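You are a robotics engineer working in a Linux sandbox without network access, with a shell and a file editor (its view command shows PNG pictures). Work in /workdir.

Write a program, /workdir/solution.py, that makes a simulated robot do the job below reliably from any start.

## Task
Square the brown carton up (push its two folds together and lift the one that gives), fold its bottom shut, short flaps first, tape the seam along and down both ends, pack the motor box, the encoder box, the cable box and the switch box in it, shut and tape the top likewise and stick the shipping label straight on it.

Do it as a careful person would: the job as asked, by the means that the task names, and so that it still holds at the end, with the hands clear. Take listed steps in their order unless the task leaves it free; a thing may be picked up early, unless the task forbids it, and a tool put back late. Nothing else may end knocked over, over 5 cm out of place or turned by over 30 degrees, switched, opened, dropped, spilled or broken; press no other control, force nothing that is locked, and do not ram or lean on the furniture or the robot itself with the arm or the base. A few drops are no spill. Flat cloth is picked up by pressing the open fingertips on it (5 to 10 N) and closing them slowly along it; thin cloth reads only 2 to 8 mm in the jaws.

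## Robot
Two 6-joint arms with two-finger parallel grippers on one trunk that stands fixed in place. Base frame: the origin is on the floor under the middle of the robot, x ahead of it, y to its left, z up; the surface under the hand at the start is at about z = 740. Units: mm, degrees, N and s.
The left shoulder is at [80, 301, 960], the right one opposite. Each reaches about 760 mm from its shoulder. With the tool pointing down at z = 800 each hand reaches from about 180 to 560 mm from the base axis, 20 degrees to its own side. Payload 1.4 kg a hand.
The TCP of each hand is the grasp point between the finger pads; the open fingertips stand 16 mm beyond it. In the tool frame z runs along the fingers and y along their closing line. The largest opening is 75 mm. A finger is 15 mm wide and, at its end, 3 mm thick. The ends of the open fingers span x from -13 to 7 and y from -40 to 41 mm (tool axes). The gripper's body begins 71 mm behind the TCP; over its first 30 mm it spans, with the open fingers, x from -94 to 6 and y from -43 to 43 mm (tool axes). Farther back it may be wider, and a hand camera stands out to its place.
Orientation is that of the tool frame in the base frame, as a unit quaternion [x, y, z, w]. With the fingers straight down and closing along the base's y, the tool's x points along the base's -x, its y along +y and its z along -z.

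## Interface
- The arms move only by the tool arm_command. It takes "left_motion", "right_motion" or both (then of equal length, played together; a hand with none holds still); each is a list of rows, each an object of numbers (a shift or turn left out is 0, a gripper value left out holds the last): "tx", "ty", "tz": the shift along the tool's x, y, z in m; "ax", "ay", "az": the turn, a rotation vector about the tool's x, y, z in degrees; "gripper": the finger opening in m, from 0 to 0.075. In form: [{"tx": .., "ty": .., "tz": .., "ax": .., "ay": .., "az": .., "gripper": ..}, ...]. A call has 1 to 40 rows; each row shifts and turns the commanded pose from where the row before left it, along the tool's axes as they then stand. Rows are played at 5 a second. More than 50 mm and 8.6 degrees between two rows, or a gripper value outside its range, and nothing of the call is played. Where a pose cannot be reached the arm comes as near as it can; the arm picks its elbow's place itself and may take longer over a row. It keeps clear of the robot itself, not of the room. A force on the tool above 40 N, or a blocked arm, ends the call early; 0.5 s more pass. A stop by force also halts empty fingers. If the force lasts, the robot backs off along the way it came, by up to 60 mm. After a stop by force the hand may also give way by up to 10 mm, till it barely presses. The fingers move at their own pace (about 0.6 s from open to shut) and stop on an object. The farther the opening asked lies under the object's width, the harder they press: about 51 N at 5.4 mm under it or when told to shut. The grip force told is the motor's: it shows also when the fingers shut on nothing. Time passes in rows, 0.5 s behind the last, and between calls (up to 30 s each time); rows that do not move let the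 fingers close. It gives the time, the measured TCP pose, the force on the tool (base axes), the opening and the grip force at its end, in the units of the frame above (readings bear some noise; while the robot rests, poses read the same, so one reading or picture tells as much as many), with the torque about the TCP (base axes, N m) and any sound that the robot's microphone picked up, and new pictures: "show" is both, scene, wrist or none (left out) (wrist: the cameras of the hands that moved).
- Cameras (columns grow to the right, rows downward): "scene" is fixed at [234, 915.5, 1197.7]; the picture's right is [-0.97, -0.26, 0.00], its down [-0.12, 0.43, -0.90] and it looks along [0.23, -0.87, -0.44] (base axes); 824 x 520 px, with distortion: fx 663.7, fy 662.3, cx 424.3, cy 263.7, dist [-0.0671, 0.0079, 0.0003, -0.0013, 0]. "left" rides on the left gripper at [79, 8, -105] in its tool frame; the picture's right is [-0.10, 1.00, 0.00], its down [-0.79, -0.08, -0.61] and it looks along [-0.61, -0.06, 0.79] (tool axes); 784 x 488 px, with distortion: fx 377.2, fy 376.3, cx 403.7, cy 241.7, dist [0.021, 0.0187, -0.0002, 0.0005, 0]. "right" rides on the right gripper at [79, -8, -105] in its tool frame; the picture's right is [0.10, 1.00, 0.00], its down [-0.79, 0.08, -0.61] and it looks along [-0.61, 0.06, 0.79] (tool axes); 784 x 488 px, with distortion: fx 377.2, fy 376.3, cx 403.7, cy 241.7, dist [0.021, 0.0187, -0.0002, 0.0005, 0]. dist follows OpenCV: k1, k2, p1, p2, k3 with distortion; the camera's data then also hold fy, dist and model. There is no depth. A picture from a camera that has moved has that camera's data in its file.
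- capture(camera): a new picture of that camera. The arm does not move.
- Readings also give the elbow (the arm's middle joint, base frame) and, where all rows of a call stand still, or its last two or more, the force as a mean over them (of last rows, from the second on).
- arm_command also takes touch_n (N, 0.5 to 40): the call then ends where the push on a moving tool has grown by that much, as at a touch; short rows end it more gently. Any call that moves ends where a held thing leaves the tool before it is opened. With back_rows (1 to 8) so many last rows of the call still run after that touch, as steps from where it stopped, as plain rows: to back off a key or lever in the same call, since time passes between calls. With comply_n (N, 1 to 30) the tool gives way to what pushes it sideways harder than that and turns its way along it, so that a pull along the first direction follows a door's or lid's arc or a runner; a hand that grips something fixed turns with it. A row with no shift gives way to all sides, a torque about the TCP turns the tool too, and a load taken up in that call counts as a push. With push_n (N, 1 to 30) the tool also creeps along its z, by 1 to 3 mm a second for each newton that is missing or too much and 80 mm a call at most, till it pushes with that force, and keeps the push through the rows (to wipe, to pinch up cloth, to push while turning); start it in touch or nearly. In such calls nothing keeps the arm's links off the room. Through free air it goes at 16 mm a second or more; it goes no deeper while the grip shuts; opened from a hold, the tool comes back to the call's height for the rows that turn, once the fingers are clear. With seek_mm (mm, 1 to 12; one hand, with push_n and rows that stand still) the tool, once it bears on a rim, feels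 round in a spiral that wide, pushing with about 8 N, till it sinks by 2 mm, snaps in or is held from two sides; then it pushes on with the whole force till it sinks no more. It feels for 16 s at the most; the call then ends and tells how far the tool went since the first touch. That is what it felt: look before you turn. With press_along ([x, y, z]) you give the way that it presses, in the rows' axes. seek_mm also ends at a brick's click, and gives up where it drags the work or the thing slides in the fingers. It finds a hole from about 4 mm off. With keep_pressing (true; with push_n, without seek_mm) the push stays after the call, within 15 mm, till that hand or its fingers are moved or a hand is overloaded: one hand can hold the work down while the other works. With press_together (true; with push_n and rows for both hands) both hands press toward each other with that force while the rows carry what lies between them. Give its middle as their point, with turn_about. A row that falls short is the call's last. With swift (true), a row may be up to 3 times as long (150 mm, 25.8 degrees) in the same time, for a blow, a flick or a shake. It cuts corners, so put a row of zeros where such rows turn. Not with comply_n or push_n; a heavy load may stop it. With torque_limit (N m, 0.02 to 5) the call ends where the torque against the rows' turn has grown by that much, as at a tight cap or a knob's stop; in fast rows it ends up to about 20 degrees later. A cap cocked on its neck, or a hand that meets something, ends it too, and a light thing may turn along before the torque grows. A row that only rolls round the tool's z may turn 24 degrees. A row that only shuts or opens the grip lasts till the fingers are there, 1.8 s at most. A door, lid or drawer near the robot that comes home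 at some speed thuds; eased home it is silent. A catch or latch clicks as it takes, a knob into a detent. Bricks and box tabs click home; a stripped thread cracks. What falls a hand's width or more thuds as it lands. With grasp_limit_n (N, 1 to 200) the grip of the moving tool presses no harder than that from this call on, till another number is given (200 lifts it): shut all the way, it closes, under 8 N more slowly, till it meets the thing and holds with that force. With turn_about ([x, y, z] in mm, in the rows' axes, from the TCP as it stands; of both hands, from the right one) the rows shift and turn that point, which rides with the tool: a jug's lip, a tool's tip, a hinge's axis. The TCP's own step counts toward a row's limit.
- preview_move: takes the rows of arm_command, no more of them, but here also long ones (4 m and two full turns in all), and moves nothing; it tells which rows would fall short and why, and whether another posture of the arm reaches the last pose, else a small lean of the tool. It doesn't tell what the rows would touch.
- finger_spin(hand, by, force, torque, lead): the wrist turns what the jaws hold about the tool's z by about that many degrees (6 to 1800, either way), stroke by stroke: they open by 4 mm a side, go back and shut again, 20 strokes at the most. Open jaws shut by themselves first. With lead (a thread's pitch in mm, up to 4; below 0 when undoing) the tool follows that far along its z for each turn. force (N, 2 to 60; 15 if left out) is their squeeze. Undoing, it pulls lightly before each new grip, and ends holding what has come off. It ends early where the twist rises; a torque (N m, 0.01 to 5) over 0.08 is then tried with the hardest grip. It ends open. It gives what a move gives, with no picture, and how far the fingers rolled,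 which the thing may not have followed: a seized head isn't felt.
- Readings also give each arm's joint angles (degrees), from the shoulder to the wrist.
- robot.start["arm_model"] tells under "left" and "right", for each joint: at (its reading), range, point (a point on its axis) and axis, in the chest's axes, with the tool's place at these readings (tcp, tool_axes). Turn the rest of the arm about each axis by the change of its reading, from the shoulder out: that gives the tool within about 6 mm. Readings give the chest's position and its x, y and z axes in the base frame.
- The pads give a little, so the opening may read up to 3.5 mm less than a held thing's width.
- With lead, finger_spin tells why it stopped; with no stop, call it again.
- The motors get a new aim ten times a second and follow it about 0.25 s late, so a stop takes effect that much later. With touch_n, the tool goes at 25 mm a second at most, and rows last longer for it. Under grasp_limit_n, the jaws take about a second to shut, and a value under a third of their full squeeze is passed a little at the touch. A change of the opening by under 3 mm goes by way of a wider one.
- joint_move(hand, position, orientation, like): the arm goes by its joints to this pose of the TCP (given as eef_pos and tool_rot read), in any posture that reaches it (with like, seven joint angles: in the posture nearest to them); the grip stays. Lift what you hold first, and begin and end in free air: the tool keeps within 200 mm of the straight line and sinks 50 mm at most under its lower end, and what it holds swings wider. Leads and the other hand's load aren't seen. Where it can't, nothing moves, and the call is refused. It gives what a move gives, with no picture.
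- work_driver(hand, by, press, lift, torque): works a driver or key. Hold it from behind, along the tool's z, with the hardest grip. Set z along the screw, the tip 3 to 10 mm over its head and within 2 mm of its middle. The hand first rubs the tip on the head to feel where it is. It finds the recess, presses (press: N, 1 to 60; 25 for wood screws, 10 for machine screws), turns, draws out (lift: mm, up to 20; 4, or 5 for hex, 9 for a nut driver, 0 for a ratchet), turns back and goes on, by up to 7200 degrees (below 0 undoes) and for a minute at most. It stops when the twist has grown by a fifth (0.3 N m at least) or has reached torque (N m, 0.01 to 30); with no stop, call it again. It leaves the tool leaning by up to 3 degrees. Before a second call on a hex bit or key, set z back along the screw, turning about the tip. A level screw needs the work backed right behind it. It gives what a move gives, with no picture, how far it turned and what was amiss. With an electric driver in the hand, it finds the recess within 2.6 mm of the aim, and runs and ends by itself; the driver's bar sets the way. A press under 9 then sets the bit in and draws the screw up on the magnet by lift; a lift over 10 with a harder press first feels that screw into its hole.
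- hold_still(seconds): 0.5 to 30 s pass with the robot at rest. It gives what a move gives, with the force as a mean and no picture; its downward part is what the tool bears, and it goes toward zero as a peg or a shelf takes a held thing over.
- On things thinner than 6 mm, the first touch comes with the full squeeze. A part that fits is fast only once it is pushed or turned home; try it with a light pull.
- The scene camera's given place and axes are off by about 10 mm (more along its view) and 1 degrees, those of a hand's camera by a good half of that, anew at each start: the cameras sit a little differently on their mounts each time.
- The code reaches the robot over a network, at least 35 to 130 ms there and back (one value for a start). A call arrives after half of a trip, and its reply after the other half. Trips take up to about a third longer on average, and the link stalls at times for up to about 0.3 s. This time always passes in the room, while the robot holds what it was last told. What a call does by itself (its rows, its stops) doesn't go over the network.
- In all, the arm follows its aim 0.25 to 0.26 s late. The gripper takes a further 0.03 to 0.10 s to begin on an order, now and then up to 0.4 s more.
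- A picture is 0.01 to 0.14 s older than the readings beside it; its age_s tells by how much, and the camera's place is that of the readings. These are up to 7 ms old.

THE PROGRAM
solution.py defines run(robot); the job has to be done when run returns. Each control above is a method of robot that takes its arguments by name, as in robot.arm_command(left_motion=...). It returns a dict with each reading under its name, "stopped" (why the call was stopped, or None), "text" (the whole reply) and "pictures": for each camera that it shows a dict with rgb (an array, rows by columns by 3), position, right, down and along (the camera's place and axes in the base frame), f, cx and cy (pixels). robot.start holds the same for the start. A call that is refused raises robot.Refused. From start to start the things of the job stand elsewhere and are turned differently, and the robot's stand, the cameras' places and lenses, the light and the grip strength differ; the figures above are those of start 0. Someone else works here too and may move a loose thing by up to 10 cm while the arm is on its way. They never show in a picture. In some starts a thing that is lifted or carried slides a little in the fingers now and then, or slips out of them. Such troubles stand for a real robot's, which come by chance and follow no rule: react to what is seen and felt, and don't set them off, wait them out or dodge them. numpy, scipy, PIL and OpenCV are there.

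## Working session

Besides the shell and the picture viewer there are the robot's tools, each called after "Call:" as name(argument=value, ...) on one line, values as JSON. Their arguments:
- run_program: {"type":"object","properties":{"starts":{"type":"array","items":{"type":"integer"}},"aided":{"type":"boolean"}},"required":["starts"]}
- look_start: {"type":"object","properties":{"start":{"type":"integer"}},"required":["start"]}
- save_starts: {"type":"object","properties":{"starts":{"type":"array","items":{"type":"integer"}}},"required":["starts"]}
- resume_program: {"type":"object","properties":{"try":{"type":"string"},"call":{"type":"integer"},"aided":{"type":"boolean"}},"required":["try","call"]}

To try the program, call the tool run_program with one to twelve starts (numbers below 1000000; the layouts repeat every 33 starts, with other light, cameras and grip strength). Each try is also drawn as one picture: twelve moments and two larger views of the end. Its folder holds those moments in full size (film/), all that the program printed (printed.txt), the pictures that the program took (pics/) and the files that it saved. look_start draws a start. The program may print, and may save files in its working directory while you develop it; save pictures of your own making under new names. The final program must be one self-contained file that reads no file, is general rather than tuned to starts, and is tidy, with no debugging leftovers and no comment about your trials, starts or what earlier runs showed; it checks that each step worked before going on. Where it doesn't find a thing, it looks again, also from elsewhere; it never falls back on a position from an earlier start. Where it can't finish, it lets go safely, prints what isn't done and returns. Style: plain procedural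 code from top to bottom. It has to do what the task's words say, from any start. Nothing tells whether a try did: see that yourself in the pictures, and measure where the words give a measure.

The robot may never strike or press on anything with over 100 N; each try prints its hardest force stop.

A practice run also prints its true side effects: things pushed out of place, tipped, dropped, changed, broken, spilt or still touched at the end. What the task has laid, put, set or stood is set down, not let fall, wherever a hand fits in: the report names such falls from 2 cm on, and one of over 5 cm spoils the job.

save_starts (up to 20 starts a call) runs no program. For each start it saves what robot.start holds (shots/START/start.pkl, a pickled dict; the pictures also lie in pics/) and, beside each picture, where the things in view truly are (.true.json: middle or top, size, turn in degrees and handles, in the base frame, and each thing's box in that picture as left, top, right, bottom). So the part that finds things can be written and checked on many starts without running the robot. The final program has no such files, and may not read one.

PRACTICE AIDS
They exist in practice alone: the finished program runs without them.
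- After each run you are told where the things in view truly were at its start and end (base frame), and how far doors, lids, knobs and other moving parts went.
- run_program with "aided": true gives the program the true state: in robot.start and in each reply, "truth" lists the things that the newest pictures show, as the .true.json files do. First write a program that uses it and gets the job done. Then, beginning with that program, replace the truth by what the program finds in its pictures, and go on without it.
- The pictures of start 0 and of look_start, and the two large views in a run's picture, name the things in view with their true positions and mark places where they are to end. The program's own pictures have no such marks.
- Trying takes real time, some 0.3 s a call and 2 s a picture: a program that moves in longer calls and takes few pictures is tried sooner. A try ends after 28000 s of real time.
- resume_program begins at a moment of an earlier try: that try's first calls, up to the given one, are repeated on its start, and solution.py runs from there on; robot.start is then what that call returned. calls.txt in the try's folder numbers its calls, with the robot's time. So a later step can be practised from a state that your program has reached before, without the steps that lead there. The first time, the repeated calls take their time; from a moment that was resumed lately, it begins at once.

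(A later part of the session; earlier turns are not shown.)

```bash
cd /workdir; ls; ls src exp tools; cat src/tape.py; cat exp/p8.py
```

```text
__pycache__
exp
pics
runs
shots
solution.py
src
start0
tools
exp:
cut.py
e1.py
e10.py
e11.py
e12.py
e13.py
e14.py
e15.py
e16.py
e17.py
e18.py
e19.py
e2.py
e20.py
e21.py
e22.py
e23.py
e24.py
e25.py
e26.py
e27.py
e28.py
e29.py
e3.py
e30.py
e31.py
e32.py
e33.py
e34.py
e4.py
e5.py
e6.py
e7.py
e8.py
e9.py
gun.py
p1.py
p2.py
p3.py
p4.py
p5.py
p6.py
p7.py
p8.py
p9.py

src:
carton.py
dev.py
dev2.py
motion.py
tape.py

tools:
body.py
build.sh
calib.py
calib2.py
camfit.py
crop.py
dry.py
iks2.py
iksearch.py
kin.py
last.sh
montage.py
ortho.py
s_carry.py
s_common.py
s_flap.py
s_gun.py
s_hold.py
s_hold2.py
s_hold3.py
s_look.py
s_pack.py
s_tape.py
s_turn.py
stiff.py
tapesearch.py
tapesearch2.py
tops.py
turnsearch.py


# ---------------------------------------------------------------- tape gun
# The gun's own frame has its origin in the middle of the handle, x toward the roller and z up as it lies.

GUN_GRASP = vec(45, 0, -9)
TOOL_IN_GUN = turn(Y, -12) @ np.diag([1.0, -1.0, -1.0])
ROLLER = TOOL_IN_GUN.T @ (vec(235, -33.5, 0) - GUN_GRASP)
GUN_WEIGHT = (4.2 * Z, TOOL_IN_GUN.T @ (vec(110, 5, -3) - GUN_GRASP))
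GUN_BALLS = [(*TOOL_IN_GUN.T @ (vec(x, y, z) - GUN_GRASP), r) for x, y, z, r in
             [(x, 0, 0, 18) for x in (-45, -15, 75, 195)] + [(230, -28, z, 18) for z in (-14, 14)]
             + [(133 + x, 25.5 + y, 0, 32) for x in (-20, 20) for y in (-20, 20)]]


def shift_gun(handle, yaw, goal, goal_yaw):
    """Move and turn the gun as it lies on the table."""
    def over(place, angle, height):
        return place + 10 * heading(angle) + height * Z, tool(-Z, -heading(angle))

    swing(right=over(handle, yaw, 130), grips={"right": 66})
    move(speed=130, right=[over(handle, yaw, 45), over(handle, yaw, 26)])
    grip(right=0)
    state["load"]["right"] = (4.2 * Z, vec(-100, 0, 0))
    move(speed=110, spin=33, right=[over(handle, yaw, 34), over(goal, goal_yaw, 34), over(goal, goal_yaw, 28)])
    state["load"]["right"] = None
    move(right=over(goal, goal_yaw, 26))
    grip(right=66)
    move(right=over(goal, goal_yaw, 130))


def lying_gun_pose(handle, yaw, lift=0.0):
    frame = turn(Z, yaw)
    return handle + (29 + lift) * Z + frame @ GUN_GRASP, frame @ TOOL_IN_GUN


def take_gun(handle, yaw):
    swing(right=lying_gun_pose(handle, yaw, 110), grips={"right": 60})
    move(speed=120, right=[lying_gun_pose(handle, yaw, 20), lying_gun_pose(handle, yaw, -2)])
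    grip(right=0)
    state["load"]["right"], state["carried"]["right"] = GUN_WEIGHT, GUN_BALLS
    move(speed=120, right=lying_gun_pose(handle, yaw, 170))


def lay_gun_down(handle, yaw):
    swing(right=lying_gun_pose(handle, yaw, 170))
    move(speed=120, right=lying_gun_pose(handle, yaw, 16))
    move(speed=40, right=lying_gun_pose(handle, yaw, -1))
    state["load"]["right"], state["carried"]["right"] = None, []
    move(right=lying_gun_pose(handle, yaw, -2))
    grip(right=60)
    move(right=lying_gun_pose(handle, yaw, 110))


def roller_pose(middle, yaw, top, along, height, lean, forward=0.0, down=0.0):
    """The gun upright over the seam, its roller so far along it from the middle and above the top, pushing."""
    t, a = -heading(yaw), np.radians(lean)
    x, y = -np.cos(a) * Z - np.sin(a) * t, np.sin(a) * Z - np.cos(a) * t
    R = np.column_stack([x, y, cross(x, y)]) @ TOOL_IN_GUN
    return pressing("right", at(middle + along * t + (top + height - TABLE) * Z, R, ROLLER), forward * t - down * Z, ROLLER)


def lay_tape(middle, yaw, top):
    """Roll one strip up the right wall, along the seam and down the left wall, while the left hand holds the flaps."""
    u, v = axes_of(yaw)

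    def roll(*points, speed=70):
        return move(speed=speed, right=[roller_pose(middle, yaw, top, *point) for point in points])

    def steady(push=0.0, lift=0.0, aside=0.0):
        spot = middle + (top + 2 + lift - TABLE) * Z - 30 * u + (28 + aside) * v
        return pressing("left", at(spot, leaning(-90, 55, -42)), -push * (Z + 0.2 * u))

    swing(right=roller_pose(middle, yaw, top, -185, 40, 0))
    roll((-170, -62, 0), speed=130)
    dev('tape_pre')
    roll((-136, -62, 0, 5.5), speed=60)
    wall = (middle - tip("right", ROLLER)) @ u
    dev('tape_touch')
    roll((wall, -14, 0, 5.5, -1.5), speed=50)
    dev('tape_up')
    roll((wall, 2, 2, 2.5, -1.5), (wall, 19, 4), (wall + 24, 20, 5))
    dev('tape_over')
    roll((wall + 24, 12, 6, 0, 7), (-10, 12, 10, 0, 8))
    dev('tape_half')
    off = far_flap_pose(middle, yaw, top, 90, gap=2)
    move(speed=100, left=[off, shifted(off, 20 * Z - 20 * u)])
    move(left=steady(lift=30, aside=75), grips={"left": 0})
    dev('tape_off')
    roll((40, 12, 25, 0, 8), (95, 12, 38, 0, 7))
    dev('tape_top')
    move(left=steady(lift=18))
    move(speed=60, left=steady(20))
    dev('tape_steady')
    roll((130, 12, 45, 0, 6), (141, -17, 54), speed=50)
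    dev('tape_edge')
    roll((136, -17, 55, -7), speed=60)
    dev('tape_wall')
    roll((136, -60, 55, -7), speed=50)
    dev('tape_end')
    roll((136, -60, 55), (165, -60, 46), (195, -60, 35), (235, -58, 23), speed=100)
    dev('tape_cut')
    move(left=[steady(), steady(lift=40, aside=40)])
def run(robot):
    global FLAPS,SHOW,dev
    dev_resume(robot); SHOW=None
    m,yaw=vec(403.9,-44.7,TABLE),-35
    d0=dev
    def dev(tag):
        d0(tag)
        if tag.startswith('tape'): roller_log(m,yaw,930)
    lay_tape(m,yaw,930)
    lay_gun_down(vec(356,-430,TABLE),54)
    m,yaw=true_place('inverted',m); log(m,yaw); gun_log()
```

```bash
cd /workdir; cat src/motion.py
```

```text
import numpy as np
import cv2
from scipy.optimize import least_squares
from scipy.spatial.transform import Rotation

# ---------------------------------------------------------------- geometry

X, Y, Z = np.eye(3)
DOWN = np.diag([-1.0, 1.0, -1.0])
TABLE = 740.0
SIDES = ("left", "right")
SIGN = {"left": 1.0, "right": -1.0}
OTHER = {"left": "right", "right": "left"}


class Failed(Exception):
    """A step of the job did not work and cannot be put right."""


def vec(*values):
    return np.array(values, float)


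def unit(v):
    return v / np.linalg.norm(v)


def from_rotvec(degrees):
    return cv2.Rodrigues(np.radians(degrees))[0]


def turn(axis, degrees):
    return from_rotvec(axis * degrees)


def rotvec(R):
    return np.degrees(Rotation.from_matrix(R).as_rotvec())


def cross(a, b):
    return vec(a[1] * b[2] - a[2] * b[1], a[2] * b[0] - a[0] * b[2], a[0] * b[1] - a[1] * b[0])


def heading(degrees):
    return vec(np.cos(np.radians(degrees)), np.sin(np.radians(degrees)), 0)


def bearing(v):
    return np.degrees(np.arctan2(v[1], v[0]))


def wrap(degrees, period=360.0):
    return (degrees + period / 2) % period - period / 2


def tool(along, camera_side):
    """Tool orientation with the fingers along one direction and the camera toward another."""
    z = unit(np.asarray(along, float))
    x = unit(camera_side - z * np.dot(camera_side, z))
    return np.column_stack([x, cross(z, x), z])


def leaning(azimuth, tilt, roll=0):
    """Tool orientation with the fingers tilted from straight down toward an azimuth, the camera under them."""
    return turn(Z, azimuth) @ turn(Y, -tilt) @ DOWN @ turn(Z, roll)


def shifted(pose, shift):
    return pose[0] + shift, pose[1]


def at(point, R, local=(0, 0, 13)):
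    """The tool pose that puts a point given in the tool frame on a point of the room."""
    return np.asarray(point, float) - R @ np.asarray(local, float), R


# ---------------------------------------------------------------- arm model

SHOULDER = {"left": vec(60, 300, 960), "right": vec(60, -300, 960)}
UPPER_ARM, FOREARM, FOREARM_BEND, WRIST_LINK, HAND, TCP_OFFSET = 264.0, 252.2, 13.75, 74.0, 166.3, 44.0
FINGERTIP = vec(0, 0, 13)
JOINT_LOW = vec(-148, -88, 16, -88, -88, -118)
JOINT_HIGH = vec(148, 118, 175, 88, 88, 118)
JOINT_STIFFNESS = vec(80, 80, 80, 10, 10, 10)  # N m per radian


def joints_for(side, p, R):
    """Azimuth, shoulder, elbow, pitch, yaw and roll for a tool pose; the elbow goes under its limit out of reach."""
    w = p - HAND * R[:, 2] - TCP_OFFSET * R[:, 0] - SHOULDER[side]
    azimuth = bearing(w)
    out, across, z = heading(azimuth), heading(azimuth + 90), R[:, 2]
    slope = (np.arctan2(z @ out, z[2]) + np.pi / 4) % (2 * np.pi) - np.pi / 4
    x0 = cross(across, np.sin(slope) * out + np.cos(slope) * Z)
    roll = np.arctan2(R[:, 0] @ cross(z, x0), R[:, 0] @ x0)
    a = w @ out - 20 - WRIST_LINK * np.sin(slope)
    b = w[2] - WRIST_LINK * np.cos(slope)
    c = (a * a + b * b - UPPER_ARM ** 2 - FOREARM ** 2) / (2 * UPPER_ARM * FOREARM)
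    bend = np.arccos(np.clip(c, -1, 1))
    shoulder = np.degrees(np.arctan2(a, b) - np.arctan2(FOREARM * np.sin(bend), UPPER_ARM + FOREARM * np.cos(bend)))
    elbow = np.degrees(bend) + FOREARM_BEND
    return vec(azimuth, shoulder, elbow - 100 * max(c - 1, 0), np.degrees(slope) - shoulder - elbow,
               np.degrees(np.arcsin(np.clip(z @ across, -1, 1))), np.degrees(roll))


def pose_for(side, q):
    def link(angle):
        return np.sin(np.radians(angle)) * heading(q[0]) + np.cos(np.radians(angle)) * Z

    slope = q[1] + q[2] + q[3]
    w = (SHOULDER[side] + 20 * heading(q[0]) + UPPER_ARM * link(q[1])
         + FOREARM * link(q[1] + q[2] - FOREARM_BEND) + WRIST_LINK * link(slope))
    R = turn(Z, q[0]) @ turn(Y, slope) @ turn(X, -q[4]) @ turn(Z, q[5])
    return w + HAND * R[:, 2] + TCP_OFFSET * R[:, 0], R


def margin(side, p, R):
    """Degrees that the tightest joint has left at a tool pose; negative out of reach."""
    q = joints_for(side, p, R) - state["offset"][side]
    return min((q - JOINT_LOW).min(), (JOINT_HIGH - q).min())


def give(side, q, push, local):
    """How far the joints give, in degrees, when a point of the tool pushes with a force."""
    places = [p + R @ local for p, R in (pose_for(side, q + step) for step in np.r_[np.zeros((1, 6)), 0.01 * np.eye(6)])]
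    torques = (np.array(places[1:]) - places[0]) @ push / 1000 / np.radians(0.01)
    return np.degrees(torques / JOINT_STIFFNESS)


def pressing(side, pose, push, local=FINGERTIP):
    """The pose to ask of the soft arm so that it stands at this pose while a point of the tool pushes with a force."""
    check_reach(side, [pose])
    q = joints_for(side, *pose)
    return pose_for(side, q + give(side, q, push, local))


# ---------------------------------------------------------------- motion

state = {"robot": None, "reading": None, "aim": {}, "sent": {}, "load": {side: None for side in SIDES},
         "offset": {side: np.zeros(6) for side in SIDES}, "carried": {side: [] for side in SIDES}, "room": {}}


def read_pose(side):
    r = state["reading"]
    return np.array(r[side + "_eef_pos"], float), Rotation.from_quat(r[side + "_tool_rot"]).as_matrix()


def read_joints(side):
    a, s = state["reading"][side + "_joint angles"], SIGN[side]
    return vec(-s * a[0], a[1], a[3], a[4], s * (a[5] - 90), -s * a[6])


def measured(side):
    """Where the tool truly is: the motors' readings, corrected by the calibrated joint offsets."""
    return pose_for(side, read_joints(side) + state["offset"][side])


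def resync(side):
    state["aim"][side], state["sent"][side] = measured(side), read_pose(side)


def opening(side):
    return state["reading"][side + "_gripper_width"]


def force(side):
    r = state["reading"]
    return np.array(r.get(side + "_mean force", r[side + "_wrist_force"]), float)


def aim(side):
    return state["aim"][side]


def begin(robot):
    state["robot"], state["reading"] = robot, robot.start
    for side in SIDES:
        state["offset"][side] = np.zeros(6)
        resync(side)


def between(a, b, t):
    return a[0] + t * (b[0] - a[0]), a[1] @ from_rotvec(t * rotvec(a[1].T @ b[1]))


def check_reach(side, poses):
    for p, R in poses:
        if margin(side, p, R) < -6:
            raise Failed(f"the {side} hand cannot reach {np.round(p)}")


def command_for(side, pose):
    """What to ask of the motors for a true tool pose, given the load in the hand and the joint offsets."""
    q = joints_for(side, *pose)
    if state["load"][side]:
        q = q + give(side, q, *state["load"][side])
    return pose_for(side, np.clip(q - state["offset"][side], JOINT_LOW, JOINT_HIGH))


def step_between(a, b):
    return np.r_[a[1].T @ (b[0] - a[0]) / 1000, rotvec(a[1].T @ b[1])]


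def play(paths, grips=None, grip_at=0.0, **options):
    """Play one pose per row for each hand in paths; returns why the robot stopped, or None."""
    for side, path in paths.items():
        check_reach(side, path)
    rows = {side: [] for side in paths}
    for poses in zip(*paths.values()):
        legs = {side: (state["sent"][side], command_for(side, pose)) for side, pose in zip(paths, poses)}
        steps = [step_between(*leg) for leg in legs.values()]
        parts = 1 + int(max(max(np.linalg.norm(s[:3]) / 0.0495, np.linalg.norm(s[3:]) / 8.5) for s in steps))
        for (side, (a, b)), pose in zip(legs.items(), poses):
            for k in range(parts):
                step = step_between(between(a, b, k / parts), between(a, b, (k + 1) / parts))
                rows[side].append(dict(zip(("tx", "ty", "tz", "ax", "ay", "az"), map(float, step))))
            state["aim"][side], state["sent"][side] = pose, b
    for side, width in (grips or {}).items():
        rows[side][int(grip_at * len(rows[side]))]["gripper"] = float(np.clip(width, 0, 75)) / 1000
    for first in range(0, len(rows[side]), 40):
        motions = {side + "_motion": rows[side][first:first + 40] for side in rows}
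        state["reading"] = state["robot"].arm_command(**motions, **options)
        why = state["reading"]["stopped"] or ("out of reach" if "out of reach" in state["reading"]["text"] else None)
        if why:
            for side in paths:
                resync(side)
            return why
    return None


def move(speed=200, spin=39, grips=None, **arguments):
    """Move hands in straight lines through their waypoints, in step; speed in mm/s, spin in degrees/s."""
    ways = {side: arguments.pop(side) for side in SIDES if side in arguments}
    ways = {side: [aim(side)] + (way if isinstance(way, list) else [way]) for side, way in ways.items()}
    paths = {side: [] for side in ways}
    for k in range(1, max(map(len, ways.values()))):
        legs = {side: (way[min(k - 1, len(way) - 1)], way[min(k, len(way) - 1)]) for side, way in ways.items()}
        seconds = max(max(np.linalg.norm(b[0] - a[0]) / speed, np.linalg.norm(rotvec(a[1].T @ b[1])) / spin)
                      for a, b in legs.values())
        count = max(1, int(np.ceil(seconds * 5)))
        for side, (a, b) in legs.items():
            paths[side] += [between(a, b, (i + 1) / count) for i in range(count)]
    return play(paths, grips, **arguments)


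def grip(rows=1, **widths):
    options = {key: widths.pop(key) for key in list(widths) if key not in SIDES}
    return play({side: [aim(side)] * rows for side in widths}, widths, **options)


def both(poses):
    """Waypoints for move, from a list of poses by hand."""
    return {side: [pose[side] for pose in poses] for side in poses[0]}


def wait(seconds):
    state["reading"] = state["robot"].hold_still(seconds=seconds)


def tip(side, local=FINGERTIP):
    p, R = measured(side)
    return p + R @ local


def picture(camera):
    return state["robot"].capture(camera=camera)["pictures"][camera]


# ---------------------------------------------------------------- free paths
# Arms, hands and what they carry are sets of balls (x, y, z, radius); the things in the room are upright blocks.

FINGER_BALLS = [(-4, 0, 6, 10), (-3, 3, -12, 11), (-26, 3, -14, 11), (-4, 6, -32, 13), (-26, 6, -32, 13), (-46, 6, -34, 12),
                (-6, 8, -54, 15), (-36, 8, -54, 15), (-64, 8, -55, 14)]
HAND_BALLS = ([(x, y, -86, 21) for x in (-10, -44, -78) for y in (-27, 0, 27)] + [(-44, 0, z, 33) for z in (-120, -150, -180)]
              + [(84, 0, -112, 28), (50, 0, -120, 11), (20, 0, -127, 11)])
FIXTURES = {"table": (vec(500, 0, 0), 0, 600, 900, TABLE), "platform": (vec(0, 0, 0), 0, 156, 220, 890)}


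def body(side, joints, widths):
    """The balls of one arm for each row of joint angles and finger openings."""
    a = np.radians(joints)
    out = np.column_stack([np.cos(a[:, 0]), np.sin(a[:, 0]), 0 * a[:, 0]])
    slope = a[:, 1] + a[:, 2] + a[:, 3]
    chain = [SHOULDER[side] + 20 * out]
    for length, angle in ((UPPER_ARM, a[:, 1]), (FOREARM, a[:, 1] + a[:, 2] - np.radians(FOREARM_BEND)), (WRIST_LINK, slope)):
        chain.append(chain[-1] + length * (np.sin(angle)[:, None] * out + np.cos(angle)[:, None] * Z))
    links = [chain[k] + t * (chain[k + 1] - chain[k]) for k, count in ((0, 4), (1, 7), (2, 2)) for t in np.arange(1, count + 1) / count]
    R = (Rotation.from_euler("ZYX", np.column_stack([a[:, 0], slope, -a[:, 4]])) * Rotation.from_rotvec(a[:, 5:] * Z)).as_matrix()
    hand = np.array([(x, s * y, z, r) for x, y, z, r in FINGER_BALLS for s in (1, -1)] + HAND_BALLS + state["carried"][side], float)
    spread = np.r_[np.tile((0.5, -0.5), len(FINGER_BALLS)), np.zeros(len(hand) - 2 * len(FINGER_BALLS))]
    local = hand[:, :3] + vec(TCP_OFFSET, 0, HAND) + np.outer(widths, spread)[..., None] * Y
    placed = chain[3][:, None] + local @ R.transpose(0, 2, 1)
    return np.concatenate([placed, np.stack(links, 1)], 1), np.r_[hand[:, 3], np.full(len(links), 38.0)]


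def room_gaps(points, radii):
    """For each row of balls, how far it stays from each thing in the room."""
    gaps = []
    for middle, yaw, half_length, half_width, top in {**FIXTURES, **state["room"]}.values():
        d = points - middle
        over = np.stack([abs(d @ heading(yaw)) - half_length, abs(d @ heading(yaw + 90)) - half_width, points[..., 2] - top])
        gaps.append((np.linalg.norm(np.maximum(over, 0), axis=0) + np.minimum(over.max(0), 0) - radii).min(1))
    return np.column_stack(gaps)


def gaps_along(joints, widths, moving):
    bodies = {side: body(side, joints[side], widths[side]) for side in SIDES}
    (a, ra), (b, rb) = bodies.values()
    squares = (a * a).sum(2)[:, :, None] + (b * b).sum(2)[:, None] - 2 * a @ b.transpose(0, 2, 1)
    between_arms = (np.sqrt(np.maximum(squares, 0)) - ra[:, None] - rb).min((1, 2))
    return np.column_stack([between_arms] + [room_gaps(*bodies[side]) for side in moving])


def free_path(ends, widths, moving, clearance=24.0):
    """Joint angles from start to goal for both arms, bent by a random search till they clear the room and each other."""
    t = np.linspace(0, 1, 41)
    waves = np.sin(np.pi * np.outer(t, (1, 2, 3)))

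    def path(bends):
        joints = {side: a + np.outer(t, b - a) for side, (a, b) in ends.items()}
        for side, bend in zip(moving, bends):
            low, high = JOINT_LOW + state["offset"][side] + 1, JOINT_HIGH + state["offset"][side] - 1
            joints[side] = np.clip(joints[side] + waves @ bend, np.minimum(low, joints[side]), np.maximum(high, joints[side]))
        return joints

    bends = np.zeros((len(moving), 3, 6))
    gaps = gaps_along(path(bends), widths, moving)
    needed = np.minimum(clearance, np.minimum(gaps[0] - 2 + 60 * t[:, None], gaps[-1] - 2 + 60 * (1 - t[:, None])))

    def judge(bends):
        joints = path(bends)
        lack = np.maximum(needed - gaps_along(joints, widths, moving), 0)
        return lack.sum() + 0.03 * sum(np.linalg.norm(np.diff(joints[side], axis=0), axis=1).sum() for side in moving), lack.max()

    (best, lack), random, spare = judge(bends), np.random.default_rng(0), 0
    for _ in range(2500):
        if lack < 1 and spare <= 0:
            break
        trial = bends * random.choice((1, 1, 0.9)) + (random.normal(size=bends.shape) * random.choice((2, 6, 18))
                                                      * (random.random(bends.shape) < 0.3) / vec(1, 2, 3)[:, None])
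        spare = 80 if lack >= 1 else spare - 1
        cost, trial_lack = judge(trial)
        if cost < best:
            bends, best, lack = trial, cost, trial_lack
    if lack > clearance - 4:
        raise Failed("no free path for the arms")
    return path(bends)


def swing(grips=None, **goals):
    """Move hands to their goals on a path that keeps clear of everything."""
    for side, goal in goals.items():
        check_reach(side, [goal])
    starts = {side: joints_for(side, *(aim(side) if side in goals else measured(side))) for side in SIDES}
    ends = {side: (starts[side], joints_for(side, *goals[side]) if side in goals else starts[side]) for side in SIDES}
    widths = {side: (opening(side), (grips or {}).get(side, opening(side))) for side in SIDES}
    widths = {side: np.repeat((a, max(a, b), b), (12, 25, 4)) for side, (a, b) in widths.items()}
    joints = free_path(ends, widths, list(goals))
    ways = {side: [pose_for(side, q) for q in joints[side][1:-1]] + [goals[side]] for side in goals}
    paths, last = {side: [] for side in ways}, {side: aim(side) for side in ways}
    for k in range(40):
        steps = [step_between(last[side], way[min(k + 1, 39)]) for side, way in ways.items()]
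        if k == 39 or any(np.linalg.norm(s[:3]) > 0.046 or np.linalg.norm(s[3:]) > 8 for s in steps):
            for side, way in ways.items():
                paths[side].append(way[k])
                last[side] = way[k]
    return play(paths, grips, grip_at=0.35)
```

```bash
cd /workdir; cat src/carton.py; cat src/dev.py; cat src/dev2.py; cat tools/build.sh tools/last.sh
```

```text
# ---------------------------------------------------------------- squaring and moving the carton

LONG, WIDE, WALL, FLAP = 240.0, 170.0, 101.0, 85.0  # from fold to fold
SQUARE_YAW, TAPING_YAW = -90.0, -37.0
WALL_MIDDLE = {"lying": 829.0, "inverted": 876.0, "upright": 794.0}
REST = {"left": (vec(290, 330, 1040), leaning(-25, 25)), "right": (vec(290, -330, 1040), leaning(25, 25))}


def axes_of(yaw):
    """Level directions along the carton's length (to the robot's right) and across it (away from the robot)."""
    return heading(yaw), heading(yaw + 90)


def rest(*sides):
    swing(**{side: REST[side] for side in sides or SIDES})


def squeeze_poses(fold, yaw, angle, push, straddle=False):
    """Both hands on the carton's two folds, with the short walls raised to an angle; fold is the left one."""
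    u, _ = axes_of(yaw)
    corner = fold + LONG * u + WIDE * (np.cos(np.radians(angle)) * u + np.sin(np.radians(angle)) * Z)
    along = unit(corner - fold)
    rise = np.clip((angle - 15) / 45, 0, 1)
    frame = turn(Z, yaw + 90)
    left = at(fold - (3 + 2 * rise) * u + (7 * rise - 5) * Z, frame @ turn(X, -12 - 24 * rise) @ DOWN)
    if straddle:
        outer = vec(0, -37.5, 14)
        spot = corner + (6 - 10 * np.clip((90 - angle) / 20, 0, 1)) * u - 15 * Z
        right = pressing("right", at(spot, frame @ turn(X, 20) @ leaning(0, 25), outer), -push * along, outer)
    else:
        spot = corner + 6 * u - (9 + 6 * rise) * Z
        right = pressing("right", at(spot, frame @ turn(X, 5 + 10 * rise) @ DOWN), -push * along)
    return {"left": pressing("left", left, push * along - Z), "right": right}


def opening_push(angle):
    return min(22.0, 4.0 / np.sin(np.radians(angle)))


def crack_open(middle, yaw):
    """Push the two folds of the flat carton together and lift the right one, which gives."""
    u, _ = axes_of(yaw)
    fold = middle - (LONG + WIDE) / 2 * u + 4 * Z
    touch = squeeze_poses(fold, yaw, 1.4, 0)
    apart = {side: shifted(touch[side], -9 * SIGN[side] * u) for side in SIDES}
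    swing(grips={"left": 0, "right": 0}, **{side: shifted(apart[side], 110 * Z) for side in SIDES})
    move(**{side: shifted(apart[side], 14 * Z) for side in SIDES})
    move(speed=30, **{side: shifted(apart[side], -3 * Z) for side in SIDES})
    move(speed=50, **squeeze_poses(fold, yaw, 1.4, 6))
    move(speed=70, **both([squeeze_poses(fold, yaw, angle, push) for angle, push in ((7.5, 6), (7.5, 22))]))
    return fold


def raise_walls(fold, yaw, station):
    """Raise the short walls while sliding the carton to the station, and bend them past square so that they stay."""
    goal = station - LONG / 2 * heading(SQUARE_YAW) + 4 * Z

    def on_the_way(angle):
        return (fold + (goal - fold) * np.clip((angle - 20) / 60, 0, 1),
                yaw + (SQUARE_YAW - yaw) * np.clip((angle - 45) / 45, 0, 1), angle, opening_push(angle))

    move(speed=80, **both([squeeze_poses(*on_the_way(angle)) for angle in (9, 11, 14, 17, 20, *range(25, 91, 5))]))
    dev('arc')
    wait(2)
    back = [squeeze_poses(goal, SQUARE_YAW, angle, push) for angle, push in ((70, 1.5), (50, 0.5), (35, 0), (20, 0))]
    move(speed=150, **both(back))
    dev('back')
    seat = squeeze_poses(goal, SQUARE_YAW, 30, 0, True)
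    move(right=[shifted(aim("right"), vec(0, -15, 60)), shifted(seat["right"], vec(0, -15, 80))])
    grip(2, right=75)
    move(speed=100, right=shifted(seat["right"], vec(0, -10, 0)))
    dev('seat')
    move(speed=120, **both([squeeze_poses(goal, SQUARE_YAW, angle, 3, True) for angle in (35, 45, 55, 65, 75, 85, 94)]))
    dev('94')

    def on_top(angle, down, along=0.0):
        u, inner = heading(SQUARE_YAW), vec(0, 39, 14)
        spot = goal + (LONG - 68) * u + WIDE * (np.cos(np.radians(angle)) * u + np.sin(np.radians(angle)) * Z) + 3 * Z
        R = turn(X, np.interp(angle, (94, 125), (20, 3))) @ leaning(0, 25)
        return pressing("right", at(spot, R, inner), -down * Z - along * u, inner)

    move(speed=60, right=on_top(94, 7, 2))
    move(left=[shifted(aim("left"), vec(0, 30, 50)), shifted(aim("left"), vec(0, 130, 150))])
    dev('top')
    move(speed=100, right=[on_top(100, 7, 1.5), on_top(110, 6.5, 0.5), on_top(120, 5), on_top(128, 5), on_top(135, 5)])
    dev('135')
    wait(3)
    move(speed=100, right=[on_top(125, 2), on_top(112, 1), on_top(100, 0), shifted(on_top(90, 0), 50 * Z)])


def wall_hold(side, point, yaw, spread, pitch, gap=0.0, push=0.0):
    """Open fingertips on a short wall; the fingers are spread from its normal and pitched about it."""
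    u, v = axes_of(yaw)
    n, a, b, ends = SIGN[side] * u, np.radians(spread), np.radians(pitch), vec(7, 0, 14)
    R = tool(np.cos(a) * n + np.sin(a) * (np.cos(b) * v - np.sin(b) * Z), n)
    return pressing(side, at(point - (LONG / 2 + 4 + gap) * n, R, ends), push * (n + 0.1 * Z), ends)


def quarter_turn(middle, yaw, station, before, after, below, ahead, grasp):
    """Take the carton by its short walls and roll it away from the robot by 90 degrees, onto the station.

    below and ahead tell how far it reaches from its walls' middle, grasp where it is held (ahead, up)."""
    def hold(t, lift=0.0, gap=0.0, push=0.0, ease=0.0):
        a, heading_now = np.radians(90 * t), yaw + (SQUARE_YAW - yaw) * t
        point = middle + (station - middle) * t + (below * np.cos(a) + ahead * np.sin(a) + lift) * Z
        point = point + turn(heading(heading_now), -90 * t) @ (grasp[0] * heading(heading_now + 90) + grasp[1] * Z)
        spread = 34 + 14 * t * (after == "upright")
        return {side: wall_hold(side, point, heading_now, spread, 30 + 90 * t - ease, gap, push) for side in SIDES}

    swing(grips={"left": 75, "right": 75}, **hold(0, 60, 55))
    move(**hold(0, 0, 28))
    move(speed=60, **hold(0, push=6))
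    dev('held')
    move(speed=120, spin=30, **both([hold(t, 22, push=6) for t in np.linspace(0, 1, 13)]))
    move(speed=40, **hold(1, -3, push=6))
    dev('down')
    move(speed=80, **both([hold(1, 0, 25), hold(1, 25, 55, ease=15), hold(1, 90, 90, ease=45)]))


def slide(middle, yaw, goal, goal_yaw, height, drag=0.7):
    """Slide the standing carton to another place and heading between two closed fingertips."""
    def hold(t, gap=0.0, push=0.0):
        u, v = axes_of(yaw + (goal_yaw - yaw) * t)
        poses = {}
        for side, spread, pitch in (("left", 55, 80), ("right", 62, 42)):
            n, a, b = SIGN[side] * u, np.radians(spread), np.radians(pitch)
            R = tool(np.cos(a) * n + np.sin(a) * (np.cos(b) * v - np.sin(b) * Z), n) @ turn(Z, 90 * SIGN[side])
            spot = middle + (goal - middle) * t + (height - TABLE) * Z - (LONG / 2 + 6 + gap) * n
            poses[side] = pressing(side, at(spot, R), push * n - (t > 0) * (push > 0) * drag * SIGN[side] * np.sign(goal_yaw - yaw) * v)
        return poses

    swing(grips={"left": 0, "right": 0}, **hold(0, 28))
    move(speed=60, **hold(0, push=6))
    move(speed=90, spin=25, **both([hold(t, push=6) for t in np.linspace(0, 1, 9)[1:]]))
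    dev('slid')
    move(speed=80, **hold(1, 26))


# ---------------------------------------------------------------- flaps

def on_flap(hinge, inward, angle, radius, gap):
    """A point off the outer face of a flap that is bent in by an angle, and that face's normal."""
    a = np.radians(angle)
    normal = np.sin(a) * Z - np.cos(a) * inward
    return hinge + radius * (np.sin(a) * inward + np.cos(a) * Z) + gap * normal, normal


def bending(angle):
    """The share of its full resistance that a flap puts up at an angle."""
    return min(1.0, (angle + 2) / 17)


def fold_short_flaps(middle, yaw, top, farthest):
    """Bend both short flaps in past level and hold them there, so that they spring back to about level."""
    u, _ = axes_of(yaw)

    def hands(angle, push=0.0, radius=58, gap=8):
        poses, tilt = {}, np.radians(np.interp(angle, (90, 150), (30, 16)))
        for side in SIDES:
            n = SIGN[side] * u
            spot, normal = on_flap(middle + (top - 6.5 - TABLE) * Z - LONG / 2 * n, n, angle, radius, gap)
            poses[side] = pressing(side, at(spot, tool(np.sin(tilt) * n - np.cos(tilt) * Z, -n), (-3, 0, 13)), -push * normal)
        return poses

    swing(grips={"left": 0, "right": 0}, **hands(0, radius=85, gap=65))
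    move(**hands(0, gap=22))
    move(speed=100, **both([hands(angle, 4.3 * bending(angle)) for angle in (0, *np.linspace(15, farthest, 10))]))
    dev('short')
    wait(5)
    move(speed=120, **both([hands(angle) for angle in np.linspace(farthest - 20, 70, 4)] + [hands(45, radius=75, gap=35)]))
    move(**{side: shifted(aim(side), vec(0, 90 * SIGN[side], 30)) for side in SIDES})


def near_flap_pose(middle, yaw, top, angle, push=0.0, along=10, radius=62, gap=5, extra=0.0):
    u, v = axes_of(yaw)
    spot, normal = on_flap(middle + (top - 2.5 - TABLE) * Z + along * u - 86.5 * v, v, angle, radius, gap)
    return pressing("right", at(spot, leaning(yaw + 100, 40, 40)), extra * v - push * normal)


def far_flap_pose(middle, yaw, top, angle, push=0.0, along=-45, radius=66, gap=3, width=44):
    """The left hand astride the far flap: the pad of its outer finger bends it, the other lands on the near flap."""
    u, v = axes_of(yaw)
    spot, normal = on_flap(middle + (top - 2.5 - TABLE) * Z + along * u + 86.5 * v, -v, angle, radius, gap)
    return pressing("left", at(spot - width / 2 * v, leaning(yaw, 40)), -push * normal)


def fold_long_flaps(middle, yaw, top):
    """Shut the near flap against a brace on the far one, then the far one; the left hand stays to hold both."""
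    u, v = axes_of(yaw)

    def near(angle, push=0.0, **how):
        return near_flap_pose(middle, yaw, top, angle, push, **how)

    def far(angle, push=0.0, **how):
        return far_flap_pose(middle, yaw, top, angle, push, **how)

    def brace(push=0.0, radius=45, gap=3):
        return far(0, push, along=10, radius=radius, gap=gap, width=60)

    swing(grips={"left": 60, "right": 0}, left=brace(radius=135, gap=22), right=near(0, radius=100, gap=50))
    move(left=brace(gap=22), right=near(0, gap=20))
    dev('pre')
    angles = (0, 8, 16, 24, 32, 40, 50, 60, 70)
    move(speed=60, left=[brace(7 * bending(a) * np.cos(np.radians(a + 12))) for a in angles],
         right=[near(a, 7.5 * bending(a)) for a in angles])
    dev('near70')
    move(speed=60, left=[brace(0.7)] * 2, right=[near(80, 9, along=12, gap=3), near(90, 18, along=14, gap=2)])
    dev('near90')
    move(speed=120, left=[far(0, along=10, gap=10), far(0, gap=10)], grips={"left": 44})
    angles = (0, 8, 16, 26, 38, 50, 65, 80)
    move(speed=70, left=[far(a, 8 * bending(a)) for a in angles],
         right=[near(90, 18, along=14, gap=2, extra=8 * bending(a) * np.cos(np.radians(a))) for a in angles])
    dev('far80')
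    move(speed=60, left=far(90, 20, gap=2))
    off = near(90, along=14, gap=2)
    move(speed=150, right=[off, shifted(off, 40 * Z - 20 * v), shifted(off, 70 * Z - 150 * v)])

# ---------------------------------------------------------------- DEV ONLY
import json, pickle, time
np.set_printoptions(precision=1, suppress=True, linewidth=200)
_log = open('log.txt', 'a', buffering=1)
_n = [0]
def log(*a):
    print(*a, file=_log)
class Spy:
    def __init__(s, r):
        s.r = r; s.start = r.start; s.Refused = r.Refused; s.n = 0; s.truth = r.start.get('truth'); s.t0=time.time(); s.quiet=False
    def __getattr__(s, name):
        def f(**k):
            r = getattr(s.r, name)(**k); s.n += 1
            if 'truth' in r: s.truth = r['truth']
            if 'time' in r:
                keep = {a: b for a, b in state.items() if a not in ('robot', 'reading')}
                why = r.get('stopped') or 'out of reach' in r['text']
                with open('states.pkl', 'ab') as fh:
                    pickle.dump((s.n, r['time'], r['left_eef_pos'], r['right_eef_pos'], keep, [x for x in SIDES if why and x + '_motion' in k]), fh)
                o = {a: b for a, b in k.items() if 'motion' not in a}
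                t = f"#{s.n} t={r['time']} rt={time.time()-s.t0:.0f} {o if o else ''}"
                for side in SIDES:
                    if side + '_motion' in k or name != 'arm_command':
                        state['reading'] = r; p = measured(side)[0]; e = p - state['aim'][side][0]
                        t += f" {side[0].upper()}{p} e{e} F{np.array(r[side+'_wrist_force'])} w{r[side+'_gripper_width']}"
                extra = [l for l in r['text'].split('\n') if not l.startswith(('left_', 'right_', 'time', 'chest', 'left joints', 'right joints'))]
                if not s.quiet or why: log(t, ' ; '.join(extra).replace('the force on the tool changed by as much as was asked; the commanded pose now lies on the row\'s line, as far along as the tool got','touch'))
            return r
        return f
def snap(*cams, tag=''):
    out = []
    for c in cams:
        pic = picture(c); _n[0] += 1
        name = f's{_n[0]:02d}_{tag}_{c}'
        cv2.imwrite(name + '.png', pic['rgb'][..., ::-1])
        d = {k: v for k, v in pic.items() if k != 'rgb'}
        pickle.dump({'cam': d, 'truth': state['robot'].truth, 'reading': {k: v for k, v in state['reading'].items() if k not in ('pictures', 'text', 'truth')}}, open(name + '.pkl', 'wb'))
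        log('snap', name, 'call', state['robot'].n); out.append(pic)
    return out
def truth(name=None):
    T = {t['name']: t for t in state['robot'].truth}
    return T if name is None else T.get(name)
def logtruth(key='carton'):
    o = []
    for n, t in sorted(truth().items()):
        if key in n and 'inside' not in n:
            n = n.replace('brown carton ', '')
            o.append(f"{''.join(w[:2] for w in n.split() if w != 'flap')}={t['now']:.1f}" if 'now' in t else f"{n}@{t.get('centre', t.get('top'))} yaw{t['yaw']} tilt{t.get('tilt')}")
    log('   TRUE', ' '.join(o))
def side_tilt(deg): return turn(X, deg) @ DOWN

OFF = {4: {'left': vec(0.2,0.1,0.3,-1.2,-0.6,2.5), 'right': vec(-1.0,0.6,0.2,-2.2,2.9,-2.1)}, 8: {'left': vec(0.9,-0.5,0.9,0.6,0.2,-0.2), 'right': vec(-0.5,-1.4,1.5,0.2,-0.6,-2.2)}}
def dev_begin(robot, start=4):
    begin(Spy(robot))
    for side in SIDES:
        state['offset'][side] = OFF[start][side]; resync(side)
def dev_resume(robot):
    """restore the state of the try that is being resumed"""
    import glob
    begin(Spy(robot)); r = robot.start
    for f in sorted(glob.glob('/workdir/runs/*/states.pkl'), reverse=True):
        with open(f, 'rb') as fh:
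            while True:
                try: n, t, lp, rp, keep, lost = pickle.load(fh)
                except EOFError: break
                if abs(t - r["time"]) < 0.35 and np.abs(np.r_[lp, rp] - np.r_[r['left_eef_pos'], r['right_eef_pos']]).max() < 4.0:
                    state.update(keep)
                    calls = [l.split() for l in open(f.replace('states.pkl', 'calls.txt'))]
                    state['robot'].n = n = min((abs(float(c[1]) - t), int(c[0])) for c in calls if c[3] != 'capture')[1]
                    for side in lost: resync(side)
                    log('resumed', f, n); return True
    log('NO STATE FOUND', r['time'], r['left_eef_pos'], r['right_eef_pos'])
    for side in SIDES:
        state['offset'][side] = OFF[4][side]; resync(side)
def look_pose(side, target, dist, az, el, roll=0):
    d = np.cos(np.radians(el))*heading(az) - np.sin(np.radians(el))*Z
    R = tool(d, -Z*np.cos(np.radians(el)) - heading(az)*np.sin(np.radians(el)))
    R = turn(d, roll) @ R @ turn(Y, 22)
    cam = target - dist*d
    return cam - R @ vec(79, 8*SIGN[side], -105), R
def tilted(az, tilt, roll=0):
    """tool leaning from straight down toward azimuth az"""
    return turn(Z, az) @ turn(Y, -tilt) @ DOWN @ turn(Z, roll)

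_play = play
def play(paths, grips=None, **options):
    for side, path in paths.items():
        m = [margin(side, *pose) for pose in path]
        if min(m) < 3:
            k = int(np.argmin(m)); log('   LOW MARGIN', side, round(min(m), 1), path[k][0], joints_for(side, *path[k]))
    return _play(paths, grips, **options)
def carton_log(keys=('wall',)):
    o = []
    for n, t in sorted(truth().items()):
        if n == 'brown carton': o.append(f"c{t.get('centre')} yaw{t['yaw']} tilt{t.get('tilt')}")
        elif 'now' in t and any(k in n for k in keys) and 'back wall' not in n: o.append(f"{''.join(w[:2] for w in n.split()[2:] if w != 'flap')}={t['now']:.1f}")
    log('   TRUE', ' '.join(o))

def gun_log():
    for n,t in truth().items():
        if 'tape' in n: log('   TRUE',{k:v for k,v in t.items() if k not in('box','size')})

SHOW=None
def dev(tag, cams=('scene',)):
    if SHOW is None or tag in SHOW:
        snap(*cams, tag=tag); carton_log(('left wall','flap') if FLAPS else ('left wall',))
FLAPS=False
def look_pose(side, target, distance, azimuth, elevation, roll=0.0, off=28):
    d = np.cos(np.radians(elevation)) * heading(azimuth) - np.sin(np.radians(elevation)) * Z
    R = turn(d, roll) @ tool(d, -Z) @ turn(Y, off)
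    return at(target - distance * d, R, (79, 8 * SIGN[side], -105))
def look_both(target):
    el=np.interp(target[2],(800,870),(44,35))
    swing(grips={'left':75,'right':75},**{s:look_pose(s,target,455,-66*SIGN[s],el,25*SIGN[s]) for s in SIDES})
LOOK={'lying':830,'inverted':870,'upright':820}
def true_place(stage, guess=None, tag='loc'):
    """middle of the walls on the table, and yaw"""
    if guess is not None: look_both(guess+(LOOK[stage]-TABLE)*Z)
    snap('left','right','scene',tag=tag); carton_log(('left wall','flap'))
    t=truth('brown carton'); yaw=wrap(t['yaw']+65,180)-65; u,v=axes_of(yaw); c=vec(*t['centre'][:2],TABLE)
    if stage=='lying':
        w=truth('brown carton left wall') or truth('brown carton right wall') or {'now':90}
        return note(c+85*np.cos(np.radians(w['now']))*u,yaw,stage)
    return note(c+(87 if stage=='inverted' else -87)*v,yaw,stage)
def true_gun():
    g=truth('red tape gun'); return vec(*g['handles'][0][:2],TABLE), g['yaw']
def roller_log(m,yaw,top):
    u,v=axes_of(yaw); c=vec(m[0],m[1],top); r=tip('right',ROLLER)-c; R=measured('right')[1]@TOOL_IN_GUN.T; F=force('right'); tr=''
    gg=truth('red tape gun')
    if gg:
        h=vec(*gg['handles'][0]); dd=vec(*gg['centre'])-h; ff=np.arctan2(dd@u,-dd[2])-np.arctan2(18,94)
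        a=-np.cos(ff)*Z+np.sin(ff)*u; b=np.sin(ff)*Z+np.cos(ff)*u; q=h+235*a-33.5*b-c; tr=f'true lean {np.degrees(ff):.0f} s {-q@u:.0f} z {q[2]:.0f}'
    log(f'   ROLLER s {-r@u:.0f} v {r@v:.0f} z {r[2]:.0f} lean {np.degrees(np.arctan2(R[:,0]@u,-R[2,0])):.0f}',tr,'F',np.round([-F@u,F@v,F[2]],1))

def note(m,yaw,stage,shut=False):
    if stage!='lying' and not shut:
        k='bottom' if stage=='inverted' else 'top'; w=truth(f'brown carton front {k} flap') or truth(f'brown carton back {k} flap'); shut=bool(w and w['now']>80)
    state['room']['carton']=(m,yaw,124,136 if stage=='lying' else 89,{'lying':918,'inverted':1012-82*shut,'upright':930-82*shut}[stage])
    return m,yaw
_fp=free_path
def free_path(ends,widths,moving):
    t=time.process_time(); j=_fp(ends,widths,moving); g=gaps_along(j,widths,moving); t=time.process_time()-t
    N=['arms']+[s[0]+':'+n for s in moving for n in {**FIXTURES,**state['room']}]; w=lambda r: f'{r.min():.0f} {N[r.argmin()]}'
    if t>0.5 or g.min()<15: log(f'   PLAN {sys._getframe(2).f_code.co_name} {t:.1f}s gap {w(g.min(0))} ends {w(g[0])}, {w(g[-1])}')
    return j
import sys
#!/bin/bash
cd /workdir; cat src/motion.py src/carton.py src/tape.py src/dev.py src/dev2.py "$@" > solution.py; python3 -m py_compile solution.py
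#!/bin/bash
# show log of last run and montage of its snaps: last.sh cols width [glob]
cd /workdir; rm -f /tmp/a.png; R=${RUN:-$(ls -d runs/* | tail -1)}; echo $R; cut -c1-${CUT:-260} $R/log.txt | grep -v '^snap' | tail -${TAIL:-60}; cat $R/printed.txt | tail -8; python3 tools/montage.py /tmp/a.png ${1:-3} ${2:-600} $R/${3:-s*}.png
```

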